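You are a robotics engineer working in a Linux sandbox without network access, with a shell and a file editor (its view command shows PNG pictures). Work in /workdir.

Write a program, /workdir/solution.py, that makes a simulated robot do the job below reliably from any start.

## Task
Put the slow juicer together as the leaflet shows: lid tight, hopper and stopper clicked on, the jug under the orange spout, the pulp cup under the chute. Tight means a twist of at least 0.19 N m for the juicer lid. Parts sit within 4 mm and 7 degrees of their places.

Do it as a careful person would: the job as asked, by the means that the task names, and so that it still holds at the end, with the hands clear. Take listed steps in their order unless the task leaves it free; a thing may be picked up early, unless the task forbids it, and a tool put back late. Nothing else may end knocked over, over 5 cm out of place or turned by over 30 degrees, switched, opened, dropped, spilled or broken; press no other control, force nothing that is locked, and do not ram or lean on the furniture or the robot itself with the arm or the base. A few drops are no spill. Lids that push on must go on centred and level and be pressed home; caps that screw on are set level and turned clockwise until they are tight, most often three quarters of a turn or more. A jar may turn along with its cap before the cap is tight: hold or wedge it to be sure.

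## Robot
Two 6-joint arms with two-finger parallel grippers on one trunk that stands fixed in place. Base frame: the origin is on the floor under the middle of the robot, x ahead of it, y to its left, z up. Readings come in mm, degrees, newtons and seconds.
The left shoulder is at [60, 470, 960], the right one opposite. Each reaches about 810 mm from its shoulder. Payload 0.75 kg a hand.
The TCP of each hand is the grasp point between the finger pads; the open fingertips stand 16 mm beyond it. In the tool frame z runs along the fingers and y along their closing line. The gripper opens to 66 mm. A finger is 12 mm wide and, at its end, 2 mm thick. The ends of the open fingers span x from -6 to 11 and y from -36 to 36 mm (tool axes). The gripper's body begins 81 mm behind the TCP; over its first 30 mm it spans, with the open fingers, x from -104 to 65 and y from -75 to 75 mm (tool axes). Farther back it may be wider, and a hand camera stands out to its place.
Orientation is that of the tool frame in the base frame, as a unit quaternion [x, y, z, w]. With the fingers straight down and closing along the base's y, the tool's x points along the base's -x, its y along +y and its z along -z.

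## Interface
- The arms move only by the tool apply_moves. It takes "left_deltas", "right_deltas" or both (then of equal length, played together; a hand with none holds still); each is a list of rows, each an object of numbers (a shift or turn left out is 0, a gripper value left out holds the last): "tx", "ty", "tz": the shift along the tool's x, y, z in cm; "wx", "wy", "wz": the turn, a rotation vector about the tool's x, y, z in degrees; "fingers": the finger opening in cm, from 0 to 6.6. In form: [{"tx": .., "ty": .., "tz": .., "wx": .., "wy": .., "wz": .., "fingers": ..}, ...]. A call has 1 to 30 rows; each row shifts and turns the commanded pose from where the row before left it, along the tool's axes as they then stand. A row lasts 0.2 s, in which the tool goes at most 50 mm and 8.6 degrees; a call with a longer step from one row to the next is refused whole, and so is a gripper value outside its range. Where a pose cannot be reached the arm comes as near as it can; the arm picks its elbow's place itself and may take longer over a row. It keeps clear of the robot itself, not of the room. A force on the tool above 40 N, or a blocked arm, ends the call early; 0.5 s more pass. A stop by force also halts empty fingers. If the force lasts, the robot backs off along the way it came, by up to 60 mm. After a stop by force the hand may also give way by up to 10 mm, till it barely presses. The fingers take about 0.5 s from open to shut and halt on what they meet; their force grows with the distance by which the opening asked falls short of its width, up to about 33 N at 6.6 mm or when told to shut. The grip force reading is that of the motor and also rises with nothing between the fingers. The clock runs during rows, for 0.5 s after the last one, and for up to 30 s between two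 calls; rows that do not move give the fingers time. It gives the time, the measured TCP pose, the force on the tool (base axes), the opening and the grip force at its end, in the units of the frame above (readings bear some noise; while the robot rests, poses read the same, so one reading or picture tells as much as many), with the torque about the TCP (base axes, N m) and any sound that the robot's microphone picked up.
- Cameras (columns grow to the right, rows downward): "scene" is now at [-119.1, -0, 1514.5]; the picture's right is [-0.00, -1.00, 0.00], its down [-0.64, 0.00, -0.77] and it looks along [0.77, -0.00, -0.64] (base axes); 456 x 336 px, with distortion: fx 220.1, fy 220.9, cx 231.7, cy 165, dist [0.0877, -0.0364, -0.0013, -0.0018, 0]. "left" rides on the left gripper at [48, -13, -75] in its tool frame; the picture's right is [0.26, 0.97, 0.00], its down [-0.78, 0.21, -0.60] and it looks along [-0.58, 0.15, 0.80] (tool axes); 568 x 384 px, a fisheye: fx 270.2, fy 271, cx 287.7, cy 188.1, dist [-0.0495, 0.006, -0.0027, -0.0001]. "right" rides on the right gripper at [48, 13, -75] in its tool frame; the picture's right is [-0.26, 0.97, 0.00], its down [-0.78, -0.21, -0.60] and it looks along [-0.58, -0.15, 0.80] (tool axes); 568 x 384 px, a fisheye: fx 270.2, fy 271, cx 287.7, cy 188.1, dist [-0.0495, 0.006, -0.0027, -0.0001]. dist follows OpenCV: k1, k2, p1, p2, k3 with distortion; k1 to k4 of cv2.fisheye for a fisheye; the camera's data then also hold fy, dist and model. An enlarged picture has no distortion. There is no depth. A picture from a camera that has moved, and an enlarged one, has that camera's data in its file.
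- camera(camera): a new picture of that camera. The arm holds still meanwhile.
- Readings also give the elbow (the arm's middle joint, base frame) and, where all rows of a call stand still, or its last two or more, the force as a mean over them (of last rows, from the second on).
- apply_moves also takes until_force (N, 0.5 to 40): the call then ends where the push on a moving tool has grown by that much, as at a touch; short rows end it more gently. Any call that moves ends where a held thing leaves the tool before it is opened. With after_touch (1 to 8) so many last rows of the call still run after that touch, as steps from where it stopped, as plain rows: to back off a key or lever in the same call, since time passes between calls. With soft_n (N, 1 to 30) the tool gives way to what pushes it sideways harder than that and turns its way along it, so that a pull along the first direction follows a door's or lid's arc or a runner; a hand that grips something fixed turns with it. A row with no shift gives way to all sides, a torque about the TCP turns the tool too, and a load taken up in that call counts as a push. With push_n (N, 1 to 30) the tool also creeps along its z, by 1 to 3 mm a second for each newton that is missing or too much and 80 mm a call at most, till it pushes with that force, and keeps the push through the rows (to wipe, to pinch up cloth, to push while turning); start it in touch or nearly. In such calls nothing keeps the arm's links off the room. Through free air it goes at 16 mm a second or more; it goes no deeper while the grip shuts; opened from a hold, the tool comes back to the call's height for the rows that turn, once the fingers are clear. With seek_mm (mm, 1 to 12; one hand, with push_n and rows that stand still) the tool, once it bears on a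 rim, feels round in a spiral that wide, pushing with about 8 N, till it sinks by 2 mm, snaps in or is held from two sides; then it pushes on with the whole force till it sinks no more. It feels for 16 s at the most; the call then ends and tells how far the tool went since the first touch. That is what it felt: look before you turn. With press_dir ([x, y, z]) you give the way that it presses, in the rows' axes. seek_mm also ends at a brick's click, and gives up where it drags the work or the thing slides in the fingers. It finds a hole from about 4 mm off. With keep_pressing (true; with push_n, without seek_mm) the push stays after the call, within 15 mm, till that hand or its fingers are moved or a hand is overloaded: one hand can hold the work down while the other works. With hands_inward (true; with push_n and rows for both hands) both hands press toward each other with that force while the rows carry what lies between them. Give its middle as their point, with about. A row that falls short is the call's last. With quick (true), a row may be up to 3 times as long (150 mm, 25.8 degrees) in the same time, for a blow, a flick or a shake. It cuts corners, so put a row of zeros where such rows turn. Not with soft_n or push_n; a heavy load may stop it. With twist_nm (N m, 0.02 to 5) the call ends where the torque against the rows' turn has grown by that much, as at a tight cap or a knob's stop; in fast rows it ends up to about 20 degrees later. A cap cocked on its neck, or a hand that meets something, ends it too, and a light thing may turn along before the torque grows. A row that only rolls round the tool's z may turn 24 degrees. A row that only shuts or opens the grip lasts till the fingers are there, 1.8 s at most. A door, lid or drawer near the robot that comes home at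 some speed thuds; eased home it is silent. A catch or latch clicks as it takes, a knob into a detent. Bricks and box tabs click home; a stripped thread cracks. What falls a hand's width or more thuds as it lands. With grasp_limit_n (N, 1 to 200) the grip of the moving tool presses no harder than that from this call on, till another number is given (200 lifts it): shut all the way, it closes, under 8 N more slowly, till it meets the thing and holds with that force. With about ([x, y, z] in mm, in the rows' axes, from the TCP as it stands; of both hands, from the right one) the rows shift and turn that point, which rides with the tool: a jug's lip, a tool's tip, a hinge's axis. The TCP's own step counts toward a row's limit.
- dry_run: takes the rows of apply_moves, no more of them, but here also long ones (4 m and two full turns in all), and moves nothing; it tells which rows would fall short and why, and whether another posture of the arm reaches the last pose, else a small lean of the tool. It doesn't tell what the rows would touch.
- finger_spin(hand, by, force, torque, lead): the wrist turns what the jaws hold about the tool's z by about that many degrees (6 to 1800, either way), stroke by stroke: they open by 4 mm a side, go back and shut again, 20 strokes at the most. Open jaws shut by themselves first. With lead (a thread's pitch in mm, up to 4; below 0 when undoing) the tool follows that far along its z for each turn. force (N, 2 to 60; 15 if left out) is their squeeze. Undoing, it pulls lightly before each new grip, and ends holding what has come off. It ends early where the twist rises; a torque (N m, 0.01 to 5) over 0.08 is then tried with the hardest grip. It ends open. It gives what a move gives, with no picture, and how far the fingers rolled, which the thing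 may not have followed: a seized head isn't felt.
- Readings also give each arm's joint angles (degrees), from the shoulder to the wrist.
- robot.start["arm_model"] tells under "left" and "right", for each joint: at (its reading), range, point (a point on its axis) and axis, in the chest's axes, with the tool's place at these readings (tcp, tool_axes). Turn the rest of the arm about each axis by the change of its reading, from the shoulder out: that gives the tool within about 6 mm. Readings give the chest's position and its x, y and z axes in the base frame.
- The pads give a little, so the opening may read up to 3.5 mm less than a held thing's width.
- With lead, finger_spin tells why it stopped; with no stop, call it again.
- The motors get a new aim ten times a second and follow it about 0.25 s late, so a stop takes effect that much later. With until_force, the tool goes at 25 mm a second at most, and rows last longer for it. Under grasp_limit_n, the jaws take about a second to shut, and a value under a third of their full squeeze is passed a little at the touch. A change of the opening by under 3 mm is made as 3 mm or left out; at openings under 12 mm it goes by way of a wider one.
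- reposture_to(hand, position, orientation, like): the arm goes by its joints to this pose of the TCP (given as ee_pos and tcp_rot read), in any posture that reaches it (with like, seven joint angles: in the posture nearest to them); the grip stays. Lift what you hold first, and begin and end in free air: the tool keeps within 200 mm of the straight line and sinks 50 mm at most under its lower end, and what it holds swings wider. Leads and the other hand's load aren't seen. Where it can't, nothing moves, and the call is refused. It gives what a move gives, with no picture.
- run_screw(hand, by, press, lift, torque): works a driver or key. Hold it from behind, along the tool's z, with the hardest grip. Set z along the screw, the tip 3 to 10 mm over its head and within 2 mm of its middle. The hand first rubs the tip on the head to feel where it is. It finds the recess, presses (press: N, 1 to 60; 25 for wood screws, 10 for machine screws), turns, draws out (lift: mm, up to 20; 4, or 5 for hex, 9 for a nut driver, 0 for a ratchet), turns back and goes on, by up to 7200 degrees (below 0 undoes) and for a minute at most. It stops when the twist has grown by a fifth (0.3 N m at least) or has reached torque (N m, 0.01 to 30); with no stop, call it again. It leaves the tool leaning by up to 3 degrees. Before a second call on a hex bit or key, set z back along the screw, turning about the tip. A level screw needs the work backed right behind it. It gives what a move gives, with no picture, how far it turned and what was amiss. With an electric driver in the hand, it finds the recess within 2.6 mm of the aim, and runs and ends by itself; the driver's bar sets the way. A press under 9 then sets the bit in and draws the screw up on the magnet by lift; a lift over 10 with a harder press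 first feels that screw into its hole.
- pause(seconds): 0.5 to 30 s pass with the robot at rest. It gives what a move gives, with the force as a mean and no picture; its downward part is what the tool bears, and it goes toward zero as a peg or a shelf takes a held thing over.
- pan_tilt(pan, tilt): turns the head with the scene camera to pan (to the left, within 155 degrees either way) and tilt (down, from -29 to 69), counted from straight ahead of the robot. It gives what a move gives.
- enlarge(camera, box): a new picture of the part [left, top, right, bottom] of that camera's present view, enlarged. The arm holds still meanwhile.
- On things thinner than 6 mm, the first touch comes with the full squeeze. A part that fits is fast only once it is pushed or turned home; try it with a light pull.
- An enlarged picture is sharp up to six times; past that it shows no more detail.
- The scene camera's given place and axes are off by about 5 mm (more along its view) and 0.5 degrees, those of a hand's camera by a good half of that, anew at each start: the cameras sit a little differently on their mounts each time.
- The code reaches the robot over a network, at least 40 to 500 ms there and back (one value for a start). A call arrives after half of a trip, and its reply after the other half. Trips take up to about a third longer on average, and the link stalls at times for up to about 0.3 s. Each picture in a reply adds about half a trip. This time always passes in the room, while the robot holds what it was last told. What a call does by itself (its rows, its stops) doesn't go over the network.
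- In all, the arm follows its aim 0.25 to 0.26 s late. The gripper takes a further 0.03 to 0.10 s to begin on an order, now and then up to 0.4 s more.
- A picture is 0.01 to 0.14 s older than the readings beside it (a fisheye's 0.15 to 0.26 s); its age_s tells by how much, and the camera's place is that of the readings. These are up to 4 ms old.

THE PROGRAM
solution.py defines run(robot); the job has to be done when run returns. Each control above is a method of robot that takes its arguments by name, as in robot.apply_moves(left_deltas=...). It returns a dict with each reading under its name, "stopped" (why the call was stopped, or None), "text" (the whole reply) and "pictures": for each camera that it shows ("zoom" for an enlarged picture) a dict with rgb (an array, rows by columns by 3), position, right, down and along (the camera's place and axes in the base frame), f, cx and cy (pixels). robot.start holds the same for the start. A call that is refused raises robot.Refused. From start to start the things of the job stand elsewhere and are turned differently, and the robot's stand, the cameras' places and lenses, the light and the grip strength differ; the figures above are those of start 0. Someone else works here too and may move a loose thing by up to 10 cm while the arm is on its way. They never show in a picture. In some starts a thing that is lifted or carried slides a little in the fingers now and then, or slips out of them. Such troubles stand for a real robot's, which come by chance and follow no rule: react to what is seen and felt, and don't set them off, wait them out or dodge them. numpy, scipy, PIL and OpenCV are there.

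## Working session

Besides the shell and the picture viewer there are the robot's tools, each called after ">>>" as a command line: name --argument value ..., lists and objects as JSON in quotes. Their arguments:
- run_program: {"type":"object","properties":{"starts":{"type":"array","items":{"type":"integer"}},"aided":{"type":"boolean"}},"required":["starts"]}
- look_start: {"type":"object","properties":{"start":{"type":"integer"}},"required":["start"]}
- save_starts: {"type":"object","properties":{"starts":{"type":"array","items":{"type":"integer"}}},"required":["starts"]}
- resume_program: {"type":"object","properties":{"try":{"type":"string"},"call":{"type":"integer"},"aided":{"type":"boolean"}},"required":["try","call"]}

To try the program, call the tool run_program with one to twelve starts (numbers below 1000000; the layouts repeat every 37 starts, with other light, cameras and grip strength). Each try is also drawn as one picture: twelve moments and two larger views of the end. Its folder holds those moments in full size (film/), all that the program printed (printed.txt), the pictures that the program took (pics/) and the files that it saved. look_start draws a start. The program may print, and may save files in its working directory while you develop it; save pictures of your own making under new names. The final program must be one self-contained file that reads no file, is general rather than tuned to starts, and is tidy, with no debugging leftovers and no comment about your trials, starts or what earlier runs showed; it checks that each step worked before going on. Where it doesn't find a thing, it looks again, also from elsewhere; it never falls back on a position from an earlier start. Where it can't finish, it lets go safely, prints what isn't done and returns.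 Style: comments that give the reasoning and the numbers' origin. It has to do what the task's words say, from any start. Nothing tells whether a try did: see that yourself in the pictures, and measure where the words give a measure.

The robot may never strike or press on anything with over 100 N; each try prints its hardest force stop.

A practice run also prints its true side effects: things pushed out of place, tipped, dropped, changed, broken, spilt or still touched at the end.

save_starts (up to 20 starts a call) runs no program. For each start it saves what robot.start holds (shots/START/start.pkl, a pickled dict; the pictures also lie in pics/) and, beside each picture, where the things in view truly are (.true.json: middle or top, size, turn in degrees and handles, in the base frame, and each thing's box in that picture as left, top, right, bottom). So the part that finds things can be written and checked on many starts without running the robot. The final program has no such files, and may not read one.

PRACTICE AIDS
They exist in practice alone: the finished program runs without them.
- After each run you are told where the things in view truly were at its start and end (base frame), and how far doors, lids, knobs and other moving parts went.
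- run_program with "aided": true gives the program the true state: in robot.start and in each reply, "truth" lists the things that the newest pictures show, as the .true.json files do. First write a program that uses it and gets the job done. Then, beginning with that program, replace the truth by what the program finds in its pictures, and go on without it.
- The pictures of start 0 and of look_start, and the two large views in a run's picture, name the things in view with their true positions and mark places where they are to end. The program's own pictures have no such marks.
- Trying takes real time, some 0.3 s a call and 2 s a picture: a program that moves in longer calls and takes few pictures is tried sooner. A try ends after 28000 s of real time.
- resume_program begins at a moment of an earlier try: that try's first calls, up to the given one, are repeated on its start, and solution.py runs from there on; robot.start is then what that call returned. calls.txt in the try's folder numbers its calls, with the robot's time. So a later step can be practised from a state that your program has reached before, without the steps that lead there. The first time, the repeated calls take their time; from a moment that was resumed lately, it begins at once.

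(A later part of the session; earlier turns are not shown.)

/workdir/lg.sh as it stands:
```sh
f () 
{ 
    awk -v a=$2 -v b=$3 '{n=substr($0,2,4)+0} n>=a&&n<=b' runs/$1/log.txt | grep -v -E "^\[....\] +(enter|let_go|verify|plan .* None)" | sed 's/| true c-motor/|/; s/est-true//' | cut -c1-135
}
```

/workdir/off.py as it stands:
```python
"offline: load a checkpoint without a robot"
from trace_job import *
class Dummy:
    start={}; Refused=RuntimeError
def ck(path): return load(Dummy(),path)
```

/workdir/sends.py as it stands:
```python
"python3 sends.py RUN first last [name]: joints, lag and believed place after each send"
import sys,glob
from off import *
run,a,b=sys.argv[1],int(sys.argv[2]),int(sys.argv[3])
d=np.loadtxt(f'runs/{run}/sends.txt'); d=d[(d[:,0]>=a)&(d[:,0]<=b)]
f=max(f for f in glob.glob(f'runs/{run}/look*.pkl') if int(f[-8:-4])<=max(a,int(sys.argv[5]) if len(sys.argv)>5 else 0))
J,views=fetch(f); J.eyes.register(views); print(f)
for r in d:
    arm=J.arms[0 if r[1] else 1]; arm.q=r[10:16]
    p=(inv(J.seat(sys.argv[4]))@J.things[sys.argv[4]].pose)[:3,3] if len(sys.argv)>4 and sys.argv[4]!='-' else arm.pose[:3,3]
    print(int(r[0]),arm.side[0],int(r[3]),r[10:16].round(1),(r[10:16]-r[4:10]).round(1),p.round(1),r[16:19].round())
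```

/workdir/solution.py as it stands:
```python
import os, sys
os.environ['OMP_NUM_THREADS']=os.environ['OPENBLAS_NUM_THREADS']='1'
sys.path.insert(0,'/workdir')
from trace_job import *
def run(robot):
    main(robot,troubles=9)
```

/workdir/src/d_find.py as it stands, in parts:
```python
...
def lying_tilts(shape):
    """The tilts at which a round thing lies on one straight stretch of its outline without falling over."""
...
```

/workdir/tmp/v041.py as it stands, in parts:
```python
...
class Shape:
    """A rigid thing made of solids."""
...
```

View /workdir/tmp/m.jpg

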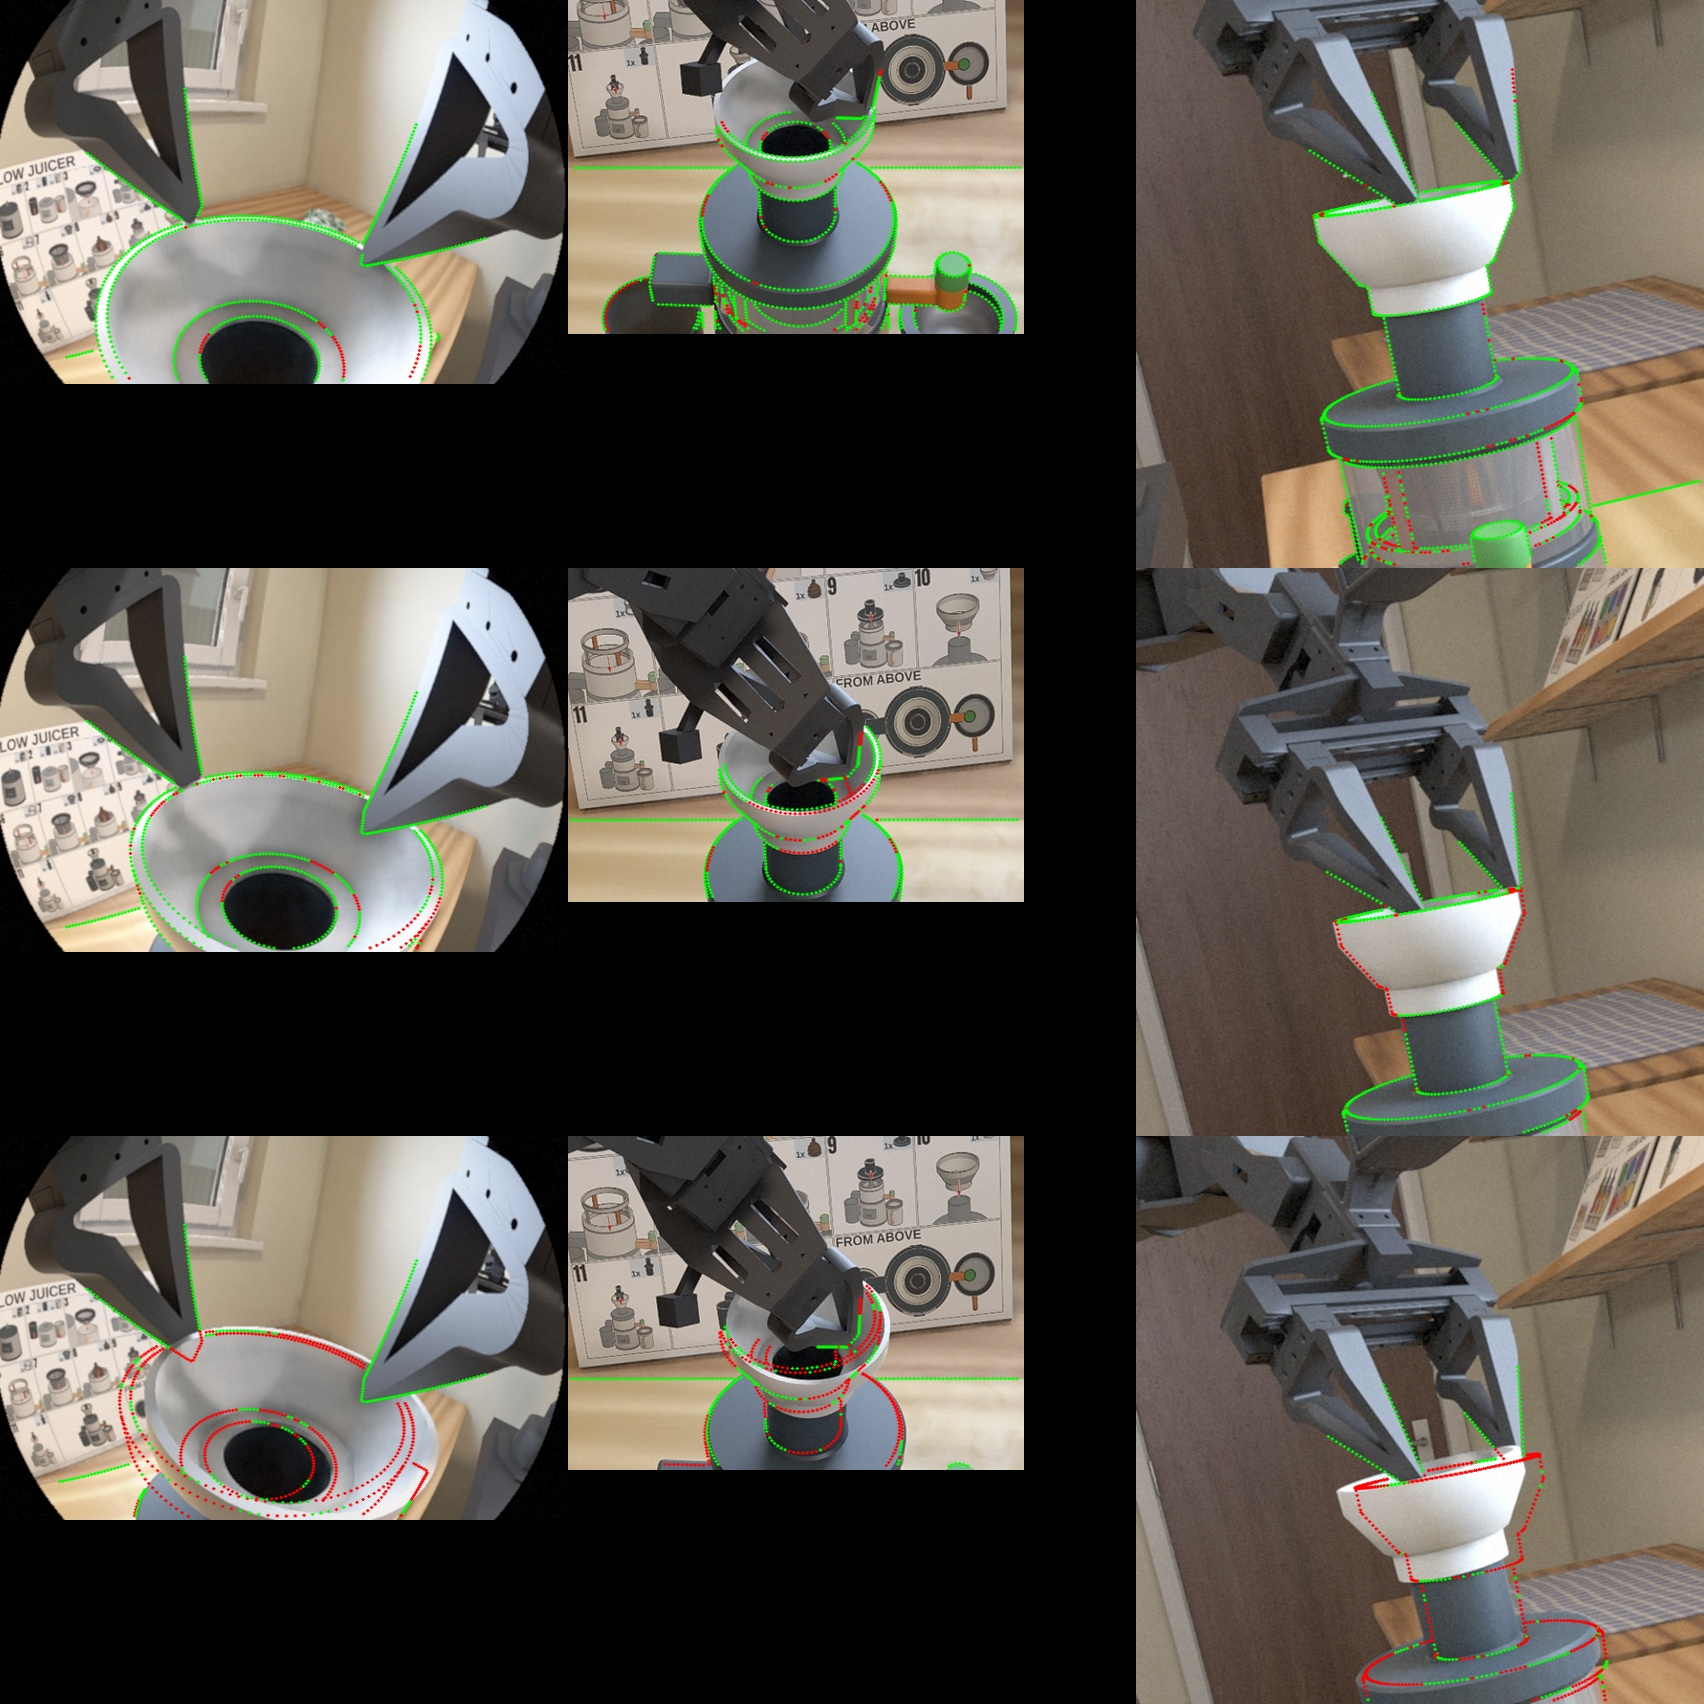

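```bash
cd /workdir && . ./lg.sh; f 044_start58 590 700 | grep -v look | cut -c1-140; ./py sends.py 044_start58 540 722 | grep " l " | cut -c1-100 | awk 'NR%2==1 || (NR>28 && NR<48)'; grep -n -i "reposture" -r runs/02[23]*/solution.py | head; grep -h "torque grew" runs/044_start58/log.txt | head -1
```

```text
[ 595] tighten 
[ 609]     turn 105 None [-0.76 -1.41  3.69 -0.54  0.06 -0.  ] [-0.08, -0.3, 0.15]
[ 618]     turn 209 None [-0.25 -0.55  2.36 -0.15  0.17  0.  ] [-0.06, -0.16, 0.15]
[ 627]     >> apply_moves stopped in row 9 (left hand): the torque grew by the amount asked; the comm []
[ 627]     turn 237 stopped in row 9 (left hand): the torque grew by the amount  [ 0.57 -0.48  1.08  0.34  0.09 -0.  ] [-0.4, 0.04, -0.
[ 636]     turn 341 None [-0.81 -1.3   3.48 -0.23 -0.14 -0.  ] [-0.18, -0.33, 0.51]
[ 645]     >> apply_moves stopped in row 3 (left hand): the torque grew by the amount asked; the comm []
[ 645]     turn 348 stopped in row 3 (left hand): the torque grew by the amount  [ 0.35 -0.12 -1.99  0.7   0.06  0.  ] [-0.32, -0.1, -0
[ 654]     >> apply_moves stopped in row 3 (left hand): the torque grew by the amount asked; the comm []
[ 654]     turn 356 stopped in row 3 (left hand): the torque grew by the amount  [-0.02  0.35 -0.79  0.12  0.16  0.  ] [0.03, 0.14, -0.
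[ 663] == FIT hopper t 1106.3 cpu 175 06:00:09
[ 663]   plan hopper right cost 0.9 turn -270 pad [-46.   0.  44.] lean 30
[ 663] pick right hopper [-46.   3.  54.] 
[ 675]    held gap 3.6 grip 33.6 F [2.9 1.2 0.1] q [ 21.2  46.1  85.8 -30.2  64.6 130.2]
[ 680] insert right hopper -270 
540 l 4 [-59.   36.   63.3   8.7  61.1 -32.5] [-0.2  1.7 -0.6  0.7  0.3 -0.3] [365.6  26.1 971. ] [ 
545 l 27 [ 32.3  -2.5 101.9 -34.2  99.4 120.5] [ 0.1 -0.1  0.8 -0.7 -0.6  0.5] [ 297.5  496.1 1059.9
598 l 30 [-62.2  43.1  35.3  16.4  89.  -60.7] [-0.4  1.3 -1.   0.7  0.3 -0.2] [ 367.6   22.9 1057.4
603 l 8 [-61.8  41.4  46.8  15.3  80.3 -63.1] [-0.3  1.4 -0.4  0.4 -0.1 -0.5] [ 365.4   25.3 1010.3]
608 l 7 [-62.   41.3  46.7  15.3  80.5 -62.9] [-0.3  1.6 -0.5  0.4  0.1 -0.3] [ 364.    24.9 1011.8]
610 l 1 [-49.1  40.   49.1 -18.9  77.9  57.2] [-0.3  1.5 -0.5  0.4 -0.  -0.3] [ 367.6   27.8 1010.4]
612 l 28 [-61.8  41.2  46.7  15.2  80.4 -62.6] [-0.2  1.5 -0.9  0.3  0.4 -0.1] [ 365.2   25.4 1012.7
617 l 7 [-61.8  41.2  46.7  15.2  80.4 -62.9] [-0.2  1.5 -0.9  0.3  0.4 -0.1] [ 365.1   25.3 1013.2]
619 l 1 [-49.2  39.7  49.6 -19.   77.2  56.9] [-0.2  1.6 -0.8  0.3  0.3 -0.1] [ 367.2   27.1 1010.5]
621 l 28 [-61.9  41.1  47.3  15.4  80.  -63. ] [-0.2  1.5 -0.9  0.5  0.5 -0.2] [ 364.9   25.8 1011.4
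626 l 7 [-61.9  41.1  47.7  15.4  79.5 -63.7] [-0.3  1.4 -0.5  0.5 -0.  -0.4] [ 364.7   25.2 1009.1]
628 l 1 [-59.2  34.9  58.    8.3  67.4 -33.5] [-0.3  1.4 -0.8  0.5  0.3 -0.5] [ 364.    26.5 1008.7]
630 l 16 [-61.9  41.6  47.4  15.3  79.9 -63. ] [-0.2  2.  -1.1  0.5  0.8 -0.3] [ 364.6   25.4 1005.4
635 l 7 [-62.   41.4  47.5  15.4  79.7 -63.9] [-0.3  2.3 -1.1  0.6  0.6 -0.7] [ 364.2   24.6 1007.3]
637 l 1 [-49.1  39.5  50.9 -19.   76.   55.9] [-0.2  2.2 -1.1  0.5  0.7 -0.6] [ 367.7   27.9 1005.7]
638 l 4 [-49.1  39.5  51.  -19.   75.7  55.7] [-0.2  2.2 -1.   0.5  0.4 -0.8] [ 368.3   27.3 1005.6]
639 l 28 [-62.   40.8  48.2  15.5  79.  -63.5] [-0.4  2.  -1.1  0.7  0.8 -0.8] [ 364.2   25.2 1008.7
643 l 5 [-62.   41.   48.1  15.3  78.9 -63.2] [-0.4  2.1 -1.2  0.5  0.7 -0.7] [ 363.8   24.  1008.2]
644 l 7 [-62.   40.9  48.1  15.4  79.  -63.2] [-0.4  2.1 -1.2  0.6  0.9 -0.7] [ 364.2   24.8 1008.4]
645 l 29 [-61.2  38.5  52.2  13.6  74.6 -55.6] [-0.3  2.1 -1.1  0.6  0.8 -0.7] [ 364.2   25.8 1008.4
646 l 1 [-61.3  38.5  52.1  13.7  74.8 -56. ] [-0.4  2.1 -1.2  0.7  1.  -1.1] [ 363.9   25.9 1008.5]
647 l 4 [-61.3  38.5  52.   13.9  74.9 -56. ] [-0.4  2.2 -1.3  0.9  1.2 -1.1] [ 364.3   26.3 1009. ]
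648 l 10 [-61.9  41.9  47.5  15.4  79.5 -63.3] [-0.3  3.  -1.9  0.7  1.4 -0.9] [ 365.5   24.5 1002.8
652 l 5 [-61.9  41.3  47.6  15.4  79.8 -63.3] [-0.3  2.9 -1.8  0.7  1.5 -0.9] [ 364.6   25.8 1006.9]
653 l 7 [-61.9  41.4  47.5  15.4  79.8 -63.3] [-0.4  3.  -1.9  0.7  1.6 -0.9] [ 364.4   25.4 1007.4]
654 l 29 [-61.3  39.   51.6  14.   75.2 -55.7] [-0.3  2.9 -1.8  0.7  1.4 -0.9] [ 364.6   25.4 1007.1
655 l 1 [-61.3  39.   51.6  14.   75.2 -55.8] [-0.3  2.9 -1.8  0.7  1.4 -1. ] [ 364.6   25.4 1007.1]
656 l 4 [-61.4  39.   51.6  14.4  75.4 -56.3] [-0.4  3.  -1.8  1.1  1.7 -1.5] [ 364.6   26.1 1007.4]
657 l 10 [-61.9  41.9  47.4  15.5  79.7 -63.4] [-0.4  3.9 -2.8  0.9  2.2 -1.1] [ 365.2   24.4 1003.2
658 l 12 [-62.   43.   37.8  15.3  87.8 -60.7] [-0.4  4.1 -3.   0.8  2.3 -0.9] [ 365.5   23.7 1043.4
662 l 30 [ 31.7  -7.5 104.9 -32.9  97.6 118.3] [-0.6 -2.8  1.5  0.7 -0.3 -2.2] [ 284.4  489.  1061.9
663 l 1 [ 31.7  -7.5 105.  -33.   97.6 118.2] [-0.6 -2.8  1.5  0.7 -0.3 -2.3] [ 284.2  488.9 1061.8]
721 l 3 [ 31.8  -7.4 104.9 -33.   97.7 118.3] [-0.5 -2.6  1.5  0.7 -0.2 -2.2] [ 284.3  489.3 1061.6]
runs/022_start1/solution.py:15:    H=R.tool(q0); r=robot.reposture_to(hand='right',position=list(H[:3,3]),orientation=list(Rotation.from_matrix(H[:3,:3]).as_quat())); R.reply=r; R.read(r); show('reposture'); wait(2,2)
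runs/023_start1/solution.py:12:        r=robot.reposture_to(hand='right',position=list(H[:3,3]),orientation=list(Rotation.from_matrix(H[:3,:3]).as_quat()),like=list(np.insert((q-R.zero)*R.sense,2,0))); R.reply=r; R.read(r)
[ 627]     >> apply_moves stopped in row 9 (left hand): the torque grew by the amount asked; the comm []
```

```bash
cd /workdir && cat runs/023_start1/printed.txt | head -12 | cut -c1-150; grep -E "stopper" runs/044_start25/log.txt runs/044_start62/log.txt | cut -c1-150 | head -12; echo; for r in runs/039_* runs/040_* runs/044_*; do awk '/== FIT/{n=$0} /verify .* (cup|jug)/{v=1;next} v&&/look (cup|jug) off/{match($0,/look [a-z]+ off \[[^]]*\]/); printf "%s; ", substr($0,RSTART+5,RLENGTH-5); v=0}' $r/log.txt; echo; done | sed 's/ off//g' | paste - - | cut -c1-200
```

```text
[ -0.01  11.2  -11.21   0.    -0.04   0.03] [ -0.01  11.22 -11.23   0.01  -0.03  -0.05] [-1.  1.  1. -1.  1. -1.] [1. 1. 1. 1. 1. 1.]
arrive       t   14.5 [ 0.24 -0.23  0.81 -0.89 -0.16  0.33] [ 30.24  47.77  30.81  14.11  54.84 -19.67] [ 614.17 -100.94 1092.71] [-19.9 -10.8  -8.7]
jump         t   15.4 [ 0.2   0.4   0.71 -0.5   0.07  0.23] [ 30.2   48.4   30.71  14.5   55.07 -19.77] [ 614.62  -99.79 1085.9 ] [-18.2 -10.6  -9.2]
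jump         t   16.4 [ 0.09  0.59  0.49 -0.2   0.36  0.13] [ 30.09  48.59  30.49  14.8   55.36 -19.87] [ 614.8 -100.  1084.9] [-6.7 -3.  -1.1]
away         t   17.5 [-0.12  0.46 -0.19 -0.4  -0.25 -0.07] [ 32.88  52.46  33.81  18.6   58.75 -16.07] [ 581.18  -68.21 1011.32] [3.8 0.9 3.3]
back from 1  t   18.5 [0.13 2.93 1.03 0.01 0.49 0.33] [ 30.13  50.93  31.03  15.01  55.49 -19.67] [ 617.03  -97.4  1053.41] [-0.5  0.  -5.7]
pause        t   21.2 [ 0.1   2.75  0.89 -0.1   0.23  0.23] [ 30.1   50.75  30.89  14.9   55.23 -19.77] [ 617.96  -97.73 1057.01] [ 2.8  1.7 -3.1]
away         t   22.3 [0.15 2.8  0.82 0.01 0.79 0.33] [ 27.15  46.8   26.82  11.01  51.79 -23.67] [ 644.95 -136.3  1141.21] [-1.9 -1.4 -4.3]
back from -1 t   23.3 [-0.12  0.25  0.12 -0.3  -0.43 -0.17] [ 29.88  48.25  30.12  14.7   54.57 -20.17] [ 617.9  -101.8  1093.52] [2.6 2.4 3.5]
pause        t   26.0 [-0.1   0.46  0.19 -0.1  -0.07 -0.17] [ 29.9   48.46  30.19  14.9   54.93 -20.17] [ 616.96 -101.23 1089.81] [-2.3 -0.9  0.9]
away         t   27.1 [-0.04  0.32 -0.   -0.51 -0.45 -0.07] [ 32.96  52.32  34.    18.49  58.55 -16.07] [ 580.89  -67.89 1011.9 ] [2.4 2.3 4.5]
back from 1  t   28.1 [0.09 3.12 0.57 0.1  0.92 0.33] [ 30.09  51.12  30.57  15.1   55.92 -19.67] [ 617.06  -97.43 1053.7 ] [-0.7 -0.3 -4.8]
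runs/044_start25/log.txt:[  16]    stopper: est-true [15.6 -3.1 -0.8] lean 179.3/180 yaw -59.5/-143 foot 772.2/745.0 sup 0.78
runs/044_start25/log.txt:[ 278] == FIT stopper t 411.3 cpu 71 05:48:13
runs/044_start25/log.txt:[ 278]   plan stopper None
runs/044_start25/log.txt:[ 278] shift stopper 
runs/044_start25/log.txt:[ 278] PRINT Trying again: there is no way to bring the stopper to its place.
runs/044_start25/log.txt:[ 278] == FIT stopper t 411.3 cpu 85 05:48:42
runs/044_start25/log.txt:[ 278]   plan stopper None
runs/044_start25/log.txt:[ 278] shift stopper 
runs/044_start25/log.txt:[ 278] PRINT Trying again: there is no way to bring the stopper to its place.
runs/044_start25/log.txt:[ 278] == FIT stopper t 411.3 cpu 102 05:49:13
runs/044_start25/log.txt:[ 278]   plan stopper None
runs/044_start25/log.txt:[ 278] shift stopper 

cup [ 1.3 -0.6 -0.9]; jug [0.6 1.3 0.1]; 	cup [-0.3 -1.2 -0.7]; jug [ 0.6  1.2 -0.1]; 
cup [-0.3  1.3 -0.5]; jug [0.5 0.3 0.2]; 	cup [-0.5 -0.5 -0.4]; jug [ 0.5  0.6 -0.3]; 
cup [ 0.2 -1.1 -0.2]; jug [-0.4  0.9 -0.4]; 	cup [-0.3  1.2 -0.8]; jug [ 0.5  1.7 -0.2]; 
cup [ 1.6  0.2 -1. ]; jug [-0.5 -0.1 -0.4]; 	cup [ 0.2 -0.5 -0.7]; jug [0.8 0.9 0. ]; 
cup [ 1.5 -1.2 -0.9]; jug [-0.8  0.7 -0.1]; 	cup [ 0.3 -0.4 -0.3]; jug [ 1.4  0.3 -0. ]; 
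cup [-1.2  0.4 -1.5]; jug [ 1.  -0.8  0. ]; 	cup [ 0.6  0.5 -0.8]; jug [ 0.6 -0.  -0. ]; 
cup [ 0.7 -0.7 -0.4]; jug [ 0.1  1.3 -0.2]; 	cup [-1.6 -1.3 -0.8]; jug [0.9 0.7 0. ]; 
cup [ 0.9 -0.3 -0.6]; jug [ 0.1  1.6 -0.1]; 	cup [-1.2  0.3 -0.6]; jug [0.5 0.2 0.1]; 
cup [-1.2 -0.7 -0.9]; jug [-0.2  0.1  0.1]; 	cup [ 0.6 -0.8 -0.8]; jug [-1.3 -0.2 -0.6]; 
cup [-1.   0.7 -0.3]; jug [-0.7  0.9 -0.3]; 	cup [ 0.7 -0.  -0.6]; jug [ 0.3  0.7 -0.3]; 
cup [-0.5 -1.5 -0.8]; jug [0.2 0.7 0.1]; 	cup [ 0.7 -0.5 -0.6]; jug [-0.4  1.  -0.3]; 
cup [ 2.1 -1.2 -0.7]; jug [ 0.7 -0.7  0.2]; 	cup [-0.2 -0.2 -0.6]; jug [-3.3  0.2 -0. ]; jug [-3.2  0.2 -0.1]; 
```

```bash
cd /workdir && . ./lg.sh; grep -E "FIT|PRINT|MOVED|GONE|>>|!!" runs/044_start56/log.txt | cut -c1-120 | head -24; f 044_start56 250 420 | grep -v -E "\] +(board|motor|cup|jug|sieve|bowl|cage|strainer|auger|lid|hopper|pusher):" | cut -c1-125 | head -60
```

```text
[  16] == FIT cup t 31.0 cpu 12 05:41:08
[  71] == FIT jug t 116.2 cpu 22 05:42:42
[ 123] == FIT sieve t 200.2 cpu 37 05:44:10
[ 174] == FIT bowl t 267.2 cpu 48 05:45:25
[ 235] == FIT stopper t 352.8 cpu 61 05:46:59
[ 239]    !! Trouble('the stopper is not where it was')
[ 239] PRINT Trying again: the stopper is not where it was.
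[ 244] == FIT stopper t 384.8 cpu 72 05:47:30
[ 274]    !! Trouble('the stopper is not where it was')
[ 274] PRINT Trying again: the stopper is not where it was.
[ 279] == FIT stopper t 505.2 cpu 136 05:50:34
[ 551]     >> apply_moves  ['heard: snap']
[ 564] == FIT cage t 924.9 cpu 216 06:00:34
[ 626] == FIT strainer t 1017.8 cpu 235 06:02:05
[ 679]      MOVED bowl [0. 2. 4.] tilt 0 3
[ 679]      MOVED cage [1. 4. 3.] tilt 0 3
[ 679]      MOVED stopper [1. 2. 9.] tilt 0 3
[ 680]      MOVED bowl [ 0. -1. -4.] tilt 3 0
[ 680]      MOVED strainer [-1. -1. -7.] tilt 4 0
[ 680]      MOVED stopper [ 2. -1. -9.] tilt 3 0
[ 685] == FIT auger t 1102.3 cpu 251 06:03:40
[ 835] == FIT lid t 1305.1 cpu 281 06:07:24
[ 918]     >> apply_moves stopped in row 22 (right hand): the torque grew by the amount asked; the co []
[ 927]     >> apply_moves stopped in row 4 (right hand): the torque grew by the amount asked; the com []
[ 251]      look stopper stopper:  [ 0.2 -2.7  0.1] lean 63.8/63 yaw 0.2/-63 foot 749.9/738.0 sup 0.82
[ 254]     held gap 21.5 grip 33.0 F [12.8 -5.6 -0.7] q [-19.4  66.6  47.3   2.5  47.2 156. ]
[ 257]     look stopper stopper:  [-0.8 -3.6  0.2] lean 65.1/64 yaw 0.5/-66 foot 784.3/771.0 sup 0.83
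[ 257]  set_down left [332. 315. 761.] 
[ 260]     look stopper stopper:  [-1.9 -1.1  0. ] lean 58.8/57 yaw 45.1/-24 foot 789.8/777.0 sup 0.83
[ 263]     lowered to 0.3 of 0 F [1.3 1.  9.7]
[ 268]     look stopper stopper:  [-3.1 -3.4 -0.3] lean 59.0/90 yaw 44.8/46 foot 761.5/755.0 sup 0.35
[ 270] shift stopper 
[ 270]  pick left stopper [-3.  0. 31.] 
[ 274]      look stopper stopper:  [-1.4 -2.2  0.6] lean 61.4/90 yaw 44.7/46 foot 762.9/755.0 sup 0.50
[ 274]      refind stopper True
[ 274]    !! Trouble('the stopper is not where it was')
[ 274] PRINT Trying again: the stopper is not where it was.
[ 274] recover 
[ 279] == FIT stopper t 505.2 cpu 136 05:50:34
[ 279] shift stopper 
[ 279]  pick left stopper [-6.  0. 29.] 
[ 283]      look stopper stopper:  [ 0.2 -0.9 -1. ] lean 92.8/90 yaw 44.6/46 foot 768.7/755.0 sup 0.94
[ 286]      look stopper stopper:  [ 0.1 -0.9 -0.9] lean 92.1/90 yaw 44.6/46 foot 768.6/755.0 sup 0.91
[ 290]     held gap 21.5 grip 32.6 F [3.6 0.1 0.7] q [ -3.5  46.5  99.9 -37.5  65.7 -26. ]
[ 293]     look stopper stopper:  [-0.4 -1.  -0.6] lean 91.7/90 yaw 44.6/47 foot 806.8/792.0 sup 0.80
[ 293]  set_down left [527. -38. 757.] 
[ 297]     look stopper stopper:  [-2.2 -3.7  0.1] lean 1.1/1 yaw -76.0/-154 foot 788.1/787.0 sup 0.85
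[ 302]     lowered to 0.9 of 0 F [2.9 0.  9.9]
[ 307]     look stopper stopper:  [-2.  -3.  -0.3] lean 0.0/0 yaw -75.0/-153 foot 756.7/757.0 sup 0.90
[ 310]   plan stopper right cost 1.5 turn -75 pad [ 0.  0. 21.] lean 30
[ 310] pick right stopper [ 3. -2. 31.] 
[ 314]     look stopper stopper:  [-3.2 -2.3 -0.5] lean 0.0/0 yaw -75.0/-153 foot 756.5/757.0 sup 0.89
[ 317]     look stopper stopper:  [-3.1 -2.1 -0.6] lean 0.1/0 yaw -75.0/-153 foot 756.4/757.0 sup 0.86
[ 320]    held gap 21.5 grip 33.2 F [ 0.   0.1 -1. ] q [ 38.1  66.6  46.9  23.5  42.7 -51.1]
[ 323]    look stopper stopper:  [-2.5 -0.5 -0.3] lean 1.2/1 yaw -75.3/-153 foot 798.7/799.0 sup 0.86
[ 324] steady_bowl 
[ 328]     look stopper off [ 1.3 -1.  40.9] lean 0.3 yaw -75 sup 0.86/0.82 | [   1. -105.] foot 933.0 tilt 2
[ 331]     look stopper off [ 1.3 -1.1 40.8] lean 0.3 yaw -75 sup 0.87/0.86 | [   1. -105.] foot 933.0 tilt 2
[ 333]    held gap 3.0 grip 33.9 F [-2.3  2.   0.4] q [-57.5  34.5  69.9  14.6  47.4 -36.5]
[ 333] insert right stopper -75 
[ 336]    look stopper off [ 3.6 -2.4 40.3] lean 0.1 yaw -74 sup 0.69/0.79 | [   1. -106.] foot 933.0 tilt 2
[ 340]     look stopper off [ 0.4  0.3 18.6] lean 0.3 yaw -75 sup 0.80/0.77 | [  -2. -103.] foot 911.0 tilt 2
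[ 347]     look stopper off [ 0.9  2.2 21.2] lean 1.5 yaw -74 sup 0.82/0.76 | [  -2. -102.] foot 913.0 tilt 3
[ 355]     look stopper off [ 1.2  1.3 20.6] lean 0.9 yaw -75 sup 0.80/0.77 | [  -2. -103.] foot 913.0 tilt 2
[ 362]    lowered to 9.4 of 1.0 F [ 1.4 -3.4 17.8]
[ 364]    lowered to 9.6 of 1.0 F [ 1.5 -0.2 12.3]
[ 366]    lowered to 9.4 of 1.0 F [-4.2 -6.  10.5]
[ 368]    lowered to 9.3 of 1.0 F [ 1.1  0.9 13.6]
[ 372]    look stopper off [ 0.2  2.5 11.3] lean 0.6 yaw -76 sup 0.84/0.76 | [  -3. -101.] foot 903.0 tilt 2
[ 376]     look stopper off [-2.6  0.6 20.9] lean 0.4 yaw -75 sup 0.83/0.76 | [  -6. -103.] foot 913.0 tilt 2
[ 384]     look stopper off [ 1.2  2.7 25.3] lean 1.9 yaw -75 sup 0.88/0.77 | [  -2. -101.] foot 917.0 tilt 3
[ 393]     look stopper off [ 0.6  1.  18.6] lean 0.6 yaw -75 sup 0.80/0.77 | [  -3. -102.] foot 911.0 tilt 1
[ 402]    lowered to 10.3 of 1.0 F [ 1.4  0.6 14.2]
[ 404]    lowered to 10.1 of 1.0 F [ 5.5  2.6 16.6]
[ 406]    lowered to 10.5 of 1.0 F [ 1.4  1.2 12.4]
[ 408]    lowered to 9.9 of 1.0 F [-0.6 -0.7 14. ]
[ 412]    look stopper off [ 1.6  4.7 11.2] lean 1.0 yaw -75 sup 0.82/0.76 | [  -2. -100.] foot 904.0 tilt 2
[ 416]     look stopper off [-0.8  3.  21.5] lean 0.3 yaw -75 sup 0.81/0.77 | [  -5. -102.] foot 913.0 tilt 2
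```

```bash
cd /workdir && . ./lg.sh; f 044_start56 416 560 | cut -c1-110 | grep -v lowered | head -40; for r in runs/039_* runs/040_* runs/044_*; do awk -v r=${r#runs/} '/insert (left|right)/{n=$4=="left"||$4=="right"?$5:$4; for(i=1;i<=NF;i++) if($i=="insert") n=$(i+2); k=0} /enter/{if(n!="")c[n]++} /let_go/{n=""} END{printf "%s:",r; for(x in c) if(c[x]>1) printf " %s %d",x,c[x]; print ""}' $r/log.txt; done | paste - - - ; cat > tmp/t.py <<'E'
from off import *
for n in PARTS:
    sh=Shape(*[s for s in SHAPES[n].solids if isinstance(s, Lathe) and not s.at.any()])
    print(n,np.round(lying_tilts(sh)))
E
./py tmp/t.py
```

```text
[ 416]     look stopper off [-0.8  3.  21.5] lean 0.3 yaw -75 sup 0.81/0.77 | [  -5. -102.] foot 913.0 tilt 2
[ 424]     look stopper off [-0.1  2.1 21.4] lean 0.4 yaw -75 sup 0.81/0.77 | [  -4. -103.] foot 914.0 tilt 1
[ 432]     look stopper off [ 0.7  1.3 21.7] lean 0.8 yaw -75 sup 0.82/0.78 | [  -3. -103.] foot 914.0 tilt 2
[ 451]    look stopper off [ 2.3  2.5 11.2] lean 0.4 yaw -75 sup 0.85/0.75 | [  -1. -102.] foot 903.0 tilt 2
[ 455]     look stopper off [ 0.3  1.4 21.5] lean 0.6 yaw -75 sup 0.85/0.77 | [  -3. -103.] foot 914.0 tilt 2
[ 463]     look stopper off [ 1.3  1.1 22.2] lean 0.6 yaw -77 sup 0.83/0.76 | [  -3. -103.] foot 914.0 tilt 2
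[ 471]     look stopper off [ 0.7  2.  22.5] lean 1.7 yaw -73 sup 0.87/0.77 | [  -4. -102.] foot 914.0 tilt 3
[ 490]    look stopper off [ 1.7  2.9 11.2] lean 0.5 yaw -76 sup 0.84/0.76 | [  -2. -102.] foot 903.0 tilt 2
[ 494]     look stopper off [-0.3 -0.1 21.4] lean 0.2 yaw -75 sup 0.83/0.76 | [  -4. -105.] foot 913.0 tilt 2
[ 502]     look stopper off [ 0.2  2.9 23.5] lean 1.0 yaw -75 sup 0.86/0.77 | [  -4. -102.] foot 915.0 tilt 3
[ 510]     look stopper off [ 0.9  1.7 19. ] lean 1.4 yaw -76 sup 0.81/0.76 | [  -3. -103.] foot 911.0 tilt 3
[ 520]    look stopper off [-0.2 -0.9  0.7] lean 1.3 yaw -75 sup 0.92/0.78 | [  -4. -105.] foot 893.0 tilt 0
[ 525]     look stopper off [ 0.4 -0.3  0.4] lean 0.8 yaw -75 sup 0.90/0.77 | [  -4. -105.] foot 893.0 tilt 0
[ 525] click right stopper 
[ 530]    look stopper off [ 0.1 -0.1  0.5] lean 0.1 yaw -76 sup 0.92/0.78 | [  -4. -105.] foot 893.0 tilt 0
[ 534]     look stopper off [ 0.1 -0.2  0.5] lean 0.2 yaw -76 sup 0.87/0.80 | [  -4. -105.] foot 893.0 tilt 0
[ 542]     look stopper off [ 0.2 -0.2  0.4] lean 0.2 yaw -76 sup 0.85/0.80 | [  -4. -105.] foot 893.0 tilt 0
[ 546]     look stopper off [ 0.2 -0.2  0.4] lean 0.2 yaw -76 sup 0.87/0.80 | [  -4. -105.] foot 893.0 tilt 0
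[ 551]     >> apply_moves  ['heard: snap']
[ 555]     look stopper off [ 0.5 -0.4 -1.1] lean 0.7 yaw -76 sup 0.91/0.79 | [  -4. -105.] foot 892.0 tilt 0
[ 560]   look stopper off [ 0.  -0.3 -0.7] lean 0.1 yaw -76 sup 0.92/0.82 | [  -4. -105.] foot 892.0 tilt 0
039_start1: strainer 2 cup 3	039_start10: cup 2	039_start12: cup 2
039_start13:	039_start14:	039_start15:
039_start19: cup 2	039_start6: auger 2	040_start1: cup 2
040_start16: jug 2 cup 2	040_start17: jug 2 cup 2	040_start18:
040_start2: cup 2	040_start4: jug 2 cup 3	040_start5: bowl 2
040_start7:	044_start25: cup 3	044_start56: auger 3 stopper 5
044_start57: strainer 2	044_start58:	044_start59: cup 2
044_start61:	044_start62: cup 3	044_start64: stopper 4 jug 2
cup [88.]
jug [88.]
sieve []
bowl [89.]
stopper [ 59.  90. 180.]
cage [90.]
strainer [74.]
auger [119. 180.]
lid [124.]
hopper [65.]
pusher [ 82. 107. 180.]
```

```bash
cd /workdir && ./py sends.py 044_start56 432 445 stopper | cut -c1-125;  ./py sends.py 044_start56 471 483 stopper | cut -c1-125; ./py sends.py 044_start56 510 517 stopper | cut -c1-125; . ./lg.sh; f 044_start64 333 520 | grep -v lowered | cut -c1-110
```

```text
runs/044_start56/look0432.pkl
433 r 5 [ 42.4  17.5  99.3  21.9  36.  -44.2] [ 0.  -0.   0.  -0.1  0.3  0.3] [ 0.7 -0.5 20.7] [ 2.  1. -1.]
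434 r 6 [ 42.4  17.5  99.2  22.5  36.2 -46.3] [ 0.  -0.1 -0.1 -0.1  0.4  0.3] [ 0.3  0.6 21.4] [-4. -2. -2.]
435 r 5 [ 42.4  17.5  99.2  22.6  36.  -47. ] [ 0.  -0.  -0.   0.   0.2  0.1] [ 1.   0.9 21.6] [2. 3. 0.]
436 r 5 [ 42.4  17.5  99.2  22.6  36.1 -46.3] [ 0.  -0.1 -0.   0.   0.3  0.1] [ 0.4  0.8 21.5] [-1.  0. -0.]
437 r 5 [ 42.4  17.5  99.2  22.6  36.  -47. ] [ 0.  -0.1 -0.   0.   0.2  0. ] [ 1.   1.  21.7] [2. 2. 1.]
438 r 6 [ 42.4  19.   99.2  22.8  35.9 -47.2] [ 0.  -1.3 -0.   0.2  0.1 -0.2] [ 0.2  0.6 10.6] [-6. -6.  6.]
439 r 3 [ 41.9  18.9 100.1  25.6  34.2 -48.6] [ 0.1 -1.4 -0.6  0.3  0.7  0. ] [ 1.8  2.3 10.1] [ 1. -0. 15.]
440 r 4 [ 42.   18.8 100.3  25.7  33.8 -48.5] [-0.2 -1.7 -0.8  0.9  0.2 -0.1] [ 2.2  2.7 10. ] [ 3.  2. 16.]
441 r 5 [ 42.   18.8 100.3  25.6  33.7 -48.3] [-0.1 -2.1 -1.1  1.  -0.4  0.1] [2.  2.6 9.9] [ 2.  0. 17.]
442 r 5 [ 41.1  19.3  99.6  27.9  35.4 -53.6] [ 0.  -1.3  0.1  0.6 -0.1 -0.2] [ 2.3  2.8 10.1] [-8. -7.  5.]
443 r 4 [ 41.1  19.3  99.6  27.9  35.5 -53.5] [-0.3 -1.6 -0.9  1.2 -0.1 -0.4] [ 2.2  2.9 10. ] [-2. -2. 11.]
444 r 8 [ 42.6  18.3 100.9  23.1  32.4 -43.9] [-0.3  0.7 -0.5  0.3  0.5 -0.6] [ 3.1  1.2 10.5] [8. 7. 1.]
445 r 4 [ 42.6  18.2 101.   23.1  32.3 -43.5] [-0.3 -1.8 -0.7  0.6 -0.3 -0.2] [ 2.8  1.1 10.2] [ 4.  2. 14.]
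runs/044_start56/look0471.pkl
472 r 6 [ 42.1  17.4  99.6  23.3  35.7 -46.2] [-0.  -0.2  0.   0.   0.1  0.1] [ 1.7 -0.5 21.9] [4. 4. 1.]
473 r 5 [ 42.1  17.4  99.6  23.5  35.9 -46.2] [-0.  -0.2  0.  -0.3  0.4  0.3] [ 0.6 -0.7 21.4] [ 1.  1. -1.]
474 r 6 [ 42.1  17.4  99.5  24.4  36.  -49. ] [-0.  -0.1 -0.   0.2  0.4 -0. ] [ 0.2  0.9 22. ] [-3. -1. -2.]
475 r 5 [ 42.   17.4  99.5  24.4  36.  -50.3] [-0.1 -0.2 -0.   0.2  0.4 -0.2] [ 0.9  0.6 22.2] [-1.  1. -1.]
476 r 5 [ 42.   17.4  99.5  24.2  36.1 -49. ] [-0.1 -0.2 -0.1  0.   0.5  0. ] [ 0.8  0.2 22.3] [-2. -3. -1.]
477 r 6 [ 41.9  19.   99.4  24.7  35.9 -49.5] [-0.2 -1.2 -0.1  0.5  0.3 -0.5] [ 0.3  0.6 10.7] [-9. -8.  5.]
478 r 4 [ 41.9  19.1  99.9  25.5  34.2 -48.3] [-0.2 -1.2 -0.9  0.1  0.9  0.1] [ 2.7  2.9 10.2] [ 1. -2. 15.]
479 r 4 [ 42.1  18.9 100.3  25.6  33.4 -48.9] [-0.  -1.7 -0.8  0.7 -0.1 -0.1] [ 3.1  3.3 10.2] [ 3.  2. 17.]
480 r 5 [ 42.1  18.8 100.4  25.7  33.2 -48.4] [ 0.3 -2.2 -1.   0.9 -0.8  0.1] [ 2.8  3.2 10. ] [ 7.  6. 19.]
481 r 6 [ 41.3  19.3  99.8  27.9  35.  -53.5] [ 0.2 -1.4  0.2  0.5 -0.4  0. ] [ 2.7  3.2 10.3] [-6. -4.  4.]
482 r 4 [ 41.3  19.3  99.7  27.8  35.2 -53. ] [ 0.2 -1.7 -0.8  1.  -0.4  0.1] [ 2.6  3.  10.1] [ 0.  1. 11.]
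483 r 7 [ 42.5  18.2 101.2  23.9  32.1 -44.6] [-0.4  0.5 -0.3  1.   0.3 -1.2] [ 2.8  1.4 10.7] [9. 6. 1.]
runs/044_start56/look0510.pkl
511 r 6 [ 42.1  18.   99.6  24.1  36.  -47.6] [ 0.1  0.1 -0.1 -0.1  0.3  0.2] [-0.1  0.  17.2] [-0. -2. -1.]
512 r 5 [ 42.1  18.   99.5  24.1  36.  -48. ] [ 0.1  0.1 -0.1 -0.1  0.3  0.5] [ 0.1  0.1 17.4] [ 1.  1. -2.]
513 r 5 [ 42.1  18.   99.6  24.1  36.  -48.2] [ 0.1  0.1 -0.1 -0.1  0.3  0.5] [ 0.2  0.  17.4] [2. 1. 0.]
514 r 4 [ 42.   19.   99.6  24.2  35.7 -48.4] [ 0.  -1.1 -0.1  0.   0.1  0.3] [ 0.5 -0.5  9.5] [-4. -5.  6.]
515 r 3 [ 41.9  18.8 100.5  25.3  33.9 -49.1] [-0.3 -1.4 -0.4 -0.2  0.9 -0. ] [2.6 0.2 8.7] [-0. -5. 15.]
516 r 4 [ 42.   19.4 101.3  25.6  33.  -49. ] [-0.2 -1.2  0.   0.1 -0.  -0.1] [ 0.6 -1.3  0.2] [2. 0. 6.]
517 r 1 [ 42.   19.4 101.3  25.3  33.  -48.8] [ 0.1 -0.   0.3 -0.3  0.3  0.6] [ 0.7 -1.6  0.1] [-0. -1. -2.]
[ 334]    look stopper stopper:  [-2.7  2.6 -1.4] lean 2.7/3 yaw -0.5/-55 foot 796.7/797.0 sup 0.82
[ 335] steady_bowl 
[ 339]     look stopper off [-3.5 -3.6 39.3] lean 1.1 yaw -30 sup 0.74/0.85 | [  -4. -107.] foot 932.0 tilt 0
[ 342]     look stopper off [-3.6 -3.8 39.3] lean 1.2 yaw -30 sup 0.86/0.86 | [  -4. -107.] foot 932.0 tilt 0
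[ 346]    held gap 3.1 grip 33.1 F [ 1.4 -1.5  1.2] q [-56.7  35.5  68.6  14.9  50.6 -37.8]
[ 346] insert right stopper -30 
[ 349]    look stopper off [-2.9 -4.7 37.6] lean 0.3 yaw -29 sup 0.73/0.73 | [  -4. -107.] foot 933.0 tilt 0
[ 353]     look stopper off [-0.7  1.4 18.4] lean 0.3 yaw -30 sup 0.77/0.70 | [  -2. -102.] foot 913.0 tilt 1
[ 361]     look stopper off [ 0.9  1.9 20.3] lean 1.7 yaw -31 sup 0.79/0.71 | [  -1. -101.] foot 914.0 tilt 2
[ 369]     look stopper off [ 0.9  2.1 20.5] lean 1.0 yaw -29 sup 0.80/0.70 | [  -1. -101.] foot 914.0 tilt 2
[ 388]    look stopper off [ 0.5  2.4 11.2] lean 0.8 yaw -30 sup 0.76/0.70 | [  -2. -102.] foot 903.0 tilt 2
[ 392]     look stopper off [ 0.2  1.  17.9] lean 0.4 yaw -30 sup 0.78/0.70 | [  -2. -103.] foot 911.0 tilt 2
[ 400]     look stopper off [ 0.2  1.1 18.3] lean 1.2 yaw -29 sup 0.80/0.71 | [  -3. -103.] foot 911.0 tilt 2
[ 405]     look stopper off [ 0.3  1.2 18.6] lean 1.2 yaw -29 sup 0.80/0.70 | [  -2. -103.] foot 912.0 tilt 2
[ 425]    look stopper off [ 1.7  1.5 11.1] lean 1.2 yaw -30 sup 0.76/0.73 | [  -1. -102.] foot 903.0 tilt 2
[ 429]     look stopper off [-1.1 -1.  18.5] lean 0.1 yaw -29 sup 0.79/0.73 | [  -4. -105.] foot 910.0 tilt 1
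[ 437]     look stopper off [ 0.9  2.5 20.6] lean 1.3 yaw -30 sup 0.79/0.72 | [  -2. -101.] foot 913.0 tilt 2
[ 445]     look stopper off [ 1.   2.5 20.8] lean 1.3 yaw -31 sup 0.80/0.71 | [  -1. -101.] foot 914.0 tilt 2
[ 461]    look stopper off [ 1.6  1.7 11.1] lean 1.1 yaw -29 sup 0.75/0.72 | [   0. -102.] foot 903.0 tilt 2
[ 465]     look stopper off [ 1.4  0.9 20.5] lean 0.7 yaw -30 sup 0.79/0.73 | [  -1. -103.] foot 913.0 tilt 2
[ 473]     look stopper off [ 0.3  2.2 20.8] lean 1.3 yaw -28 sup 0.79/0.72 | [  -2. -101.] foot 913.0 tilt 2
[ 481]     look stopper off [ 0.5  2.2 21.8] lean 1.1 yaw -29 sup 0.80/0.73 | [  -2. -101.] foot 914.0 tilt 2
[ 494]    look stopper off [0.7 0.  2.2] lean 0.3 yaw -31 sup 0.94/0.73 | [  -1. -103.] foot 895.0 tilt 0
[ 499]     look stopper off [ 0.8 -0.1  0. ] lean 1.1 yaw -31 sup 0.89/0.75 | [  -2. -104.] foot 894.0 tilt 0
[ 499] click right stopper 
[ 504]    look stopper off [ 0.3 -0.4  0.3] lean 0.1 yaw -31 sup 0.91/0.75 | [  -2. -104.] foot 894.0 tilt 0
[ 508]     look stopper off [ 0.3 -0.5  0.3] lean 0.1 yaw -31 sup 0.88/0.76 | [  -2. -105.] foot 894.0 tilt 0
[ 513]     look stopper off [ 0.3 -0.5  0.3] lean 0.1 yaw -31 sup 0.88/0.77 | [  -2. -105.] foot 894.0 tilt 0
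[ 518]     look stopper off [ 0.3 -0.5  0.3] lean 0.1 yaw -31 sup 0.87/0.78 | [  -2. -105.] foot 894.0 tilt 0
```

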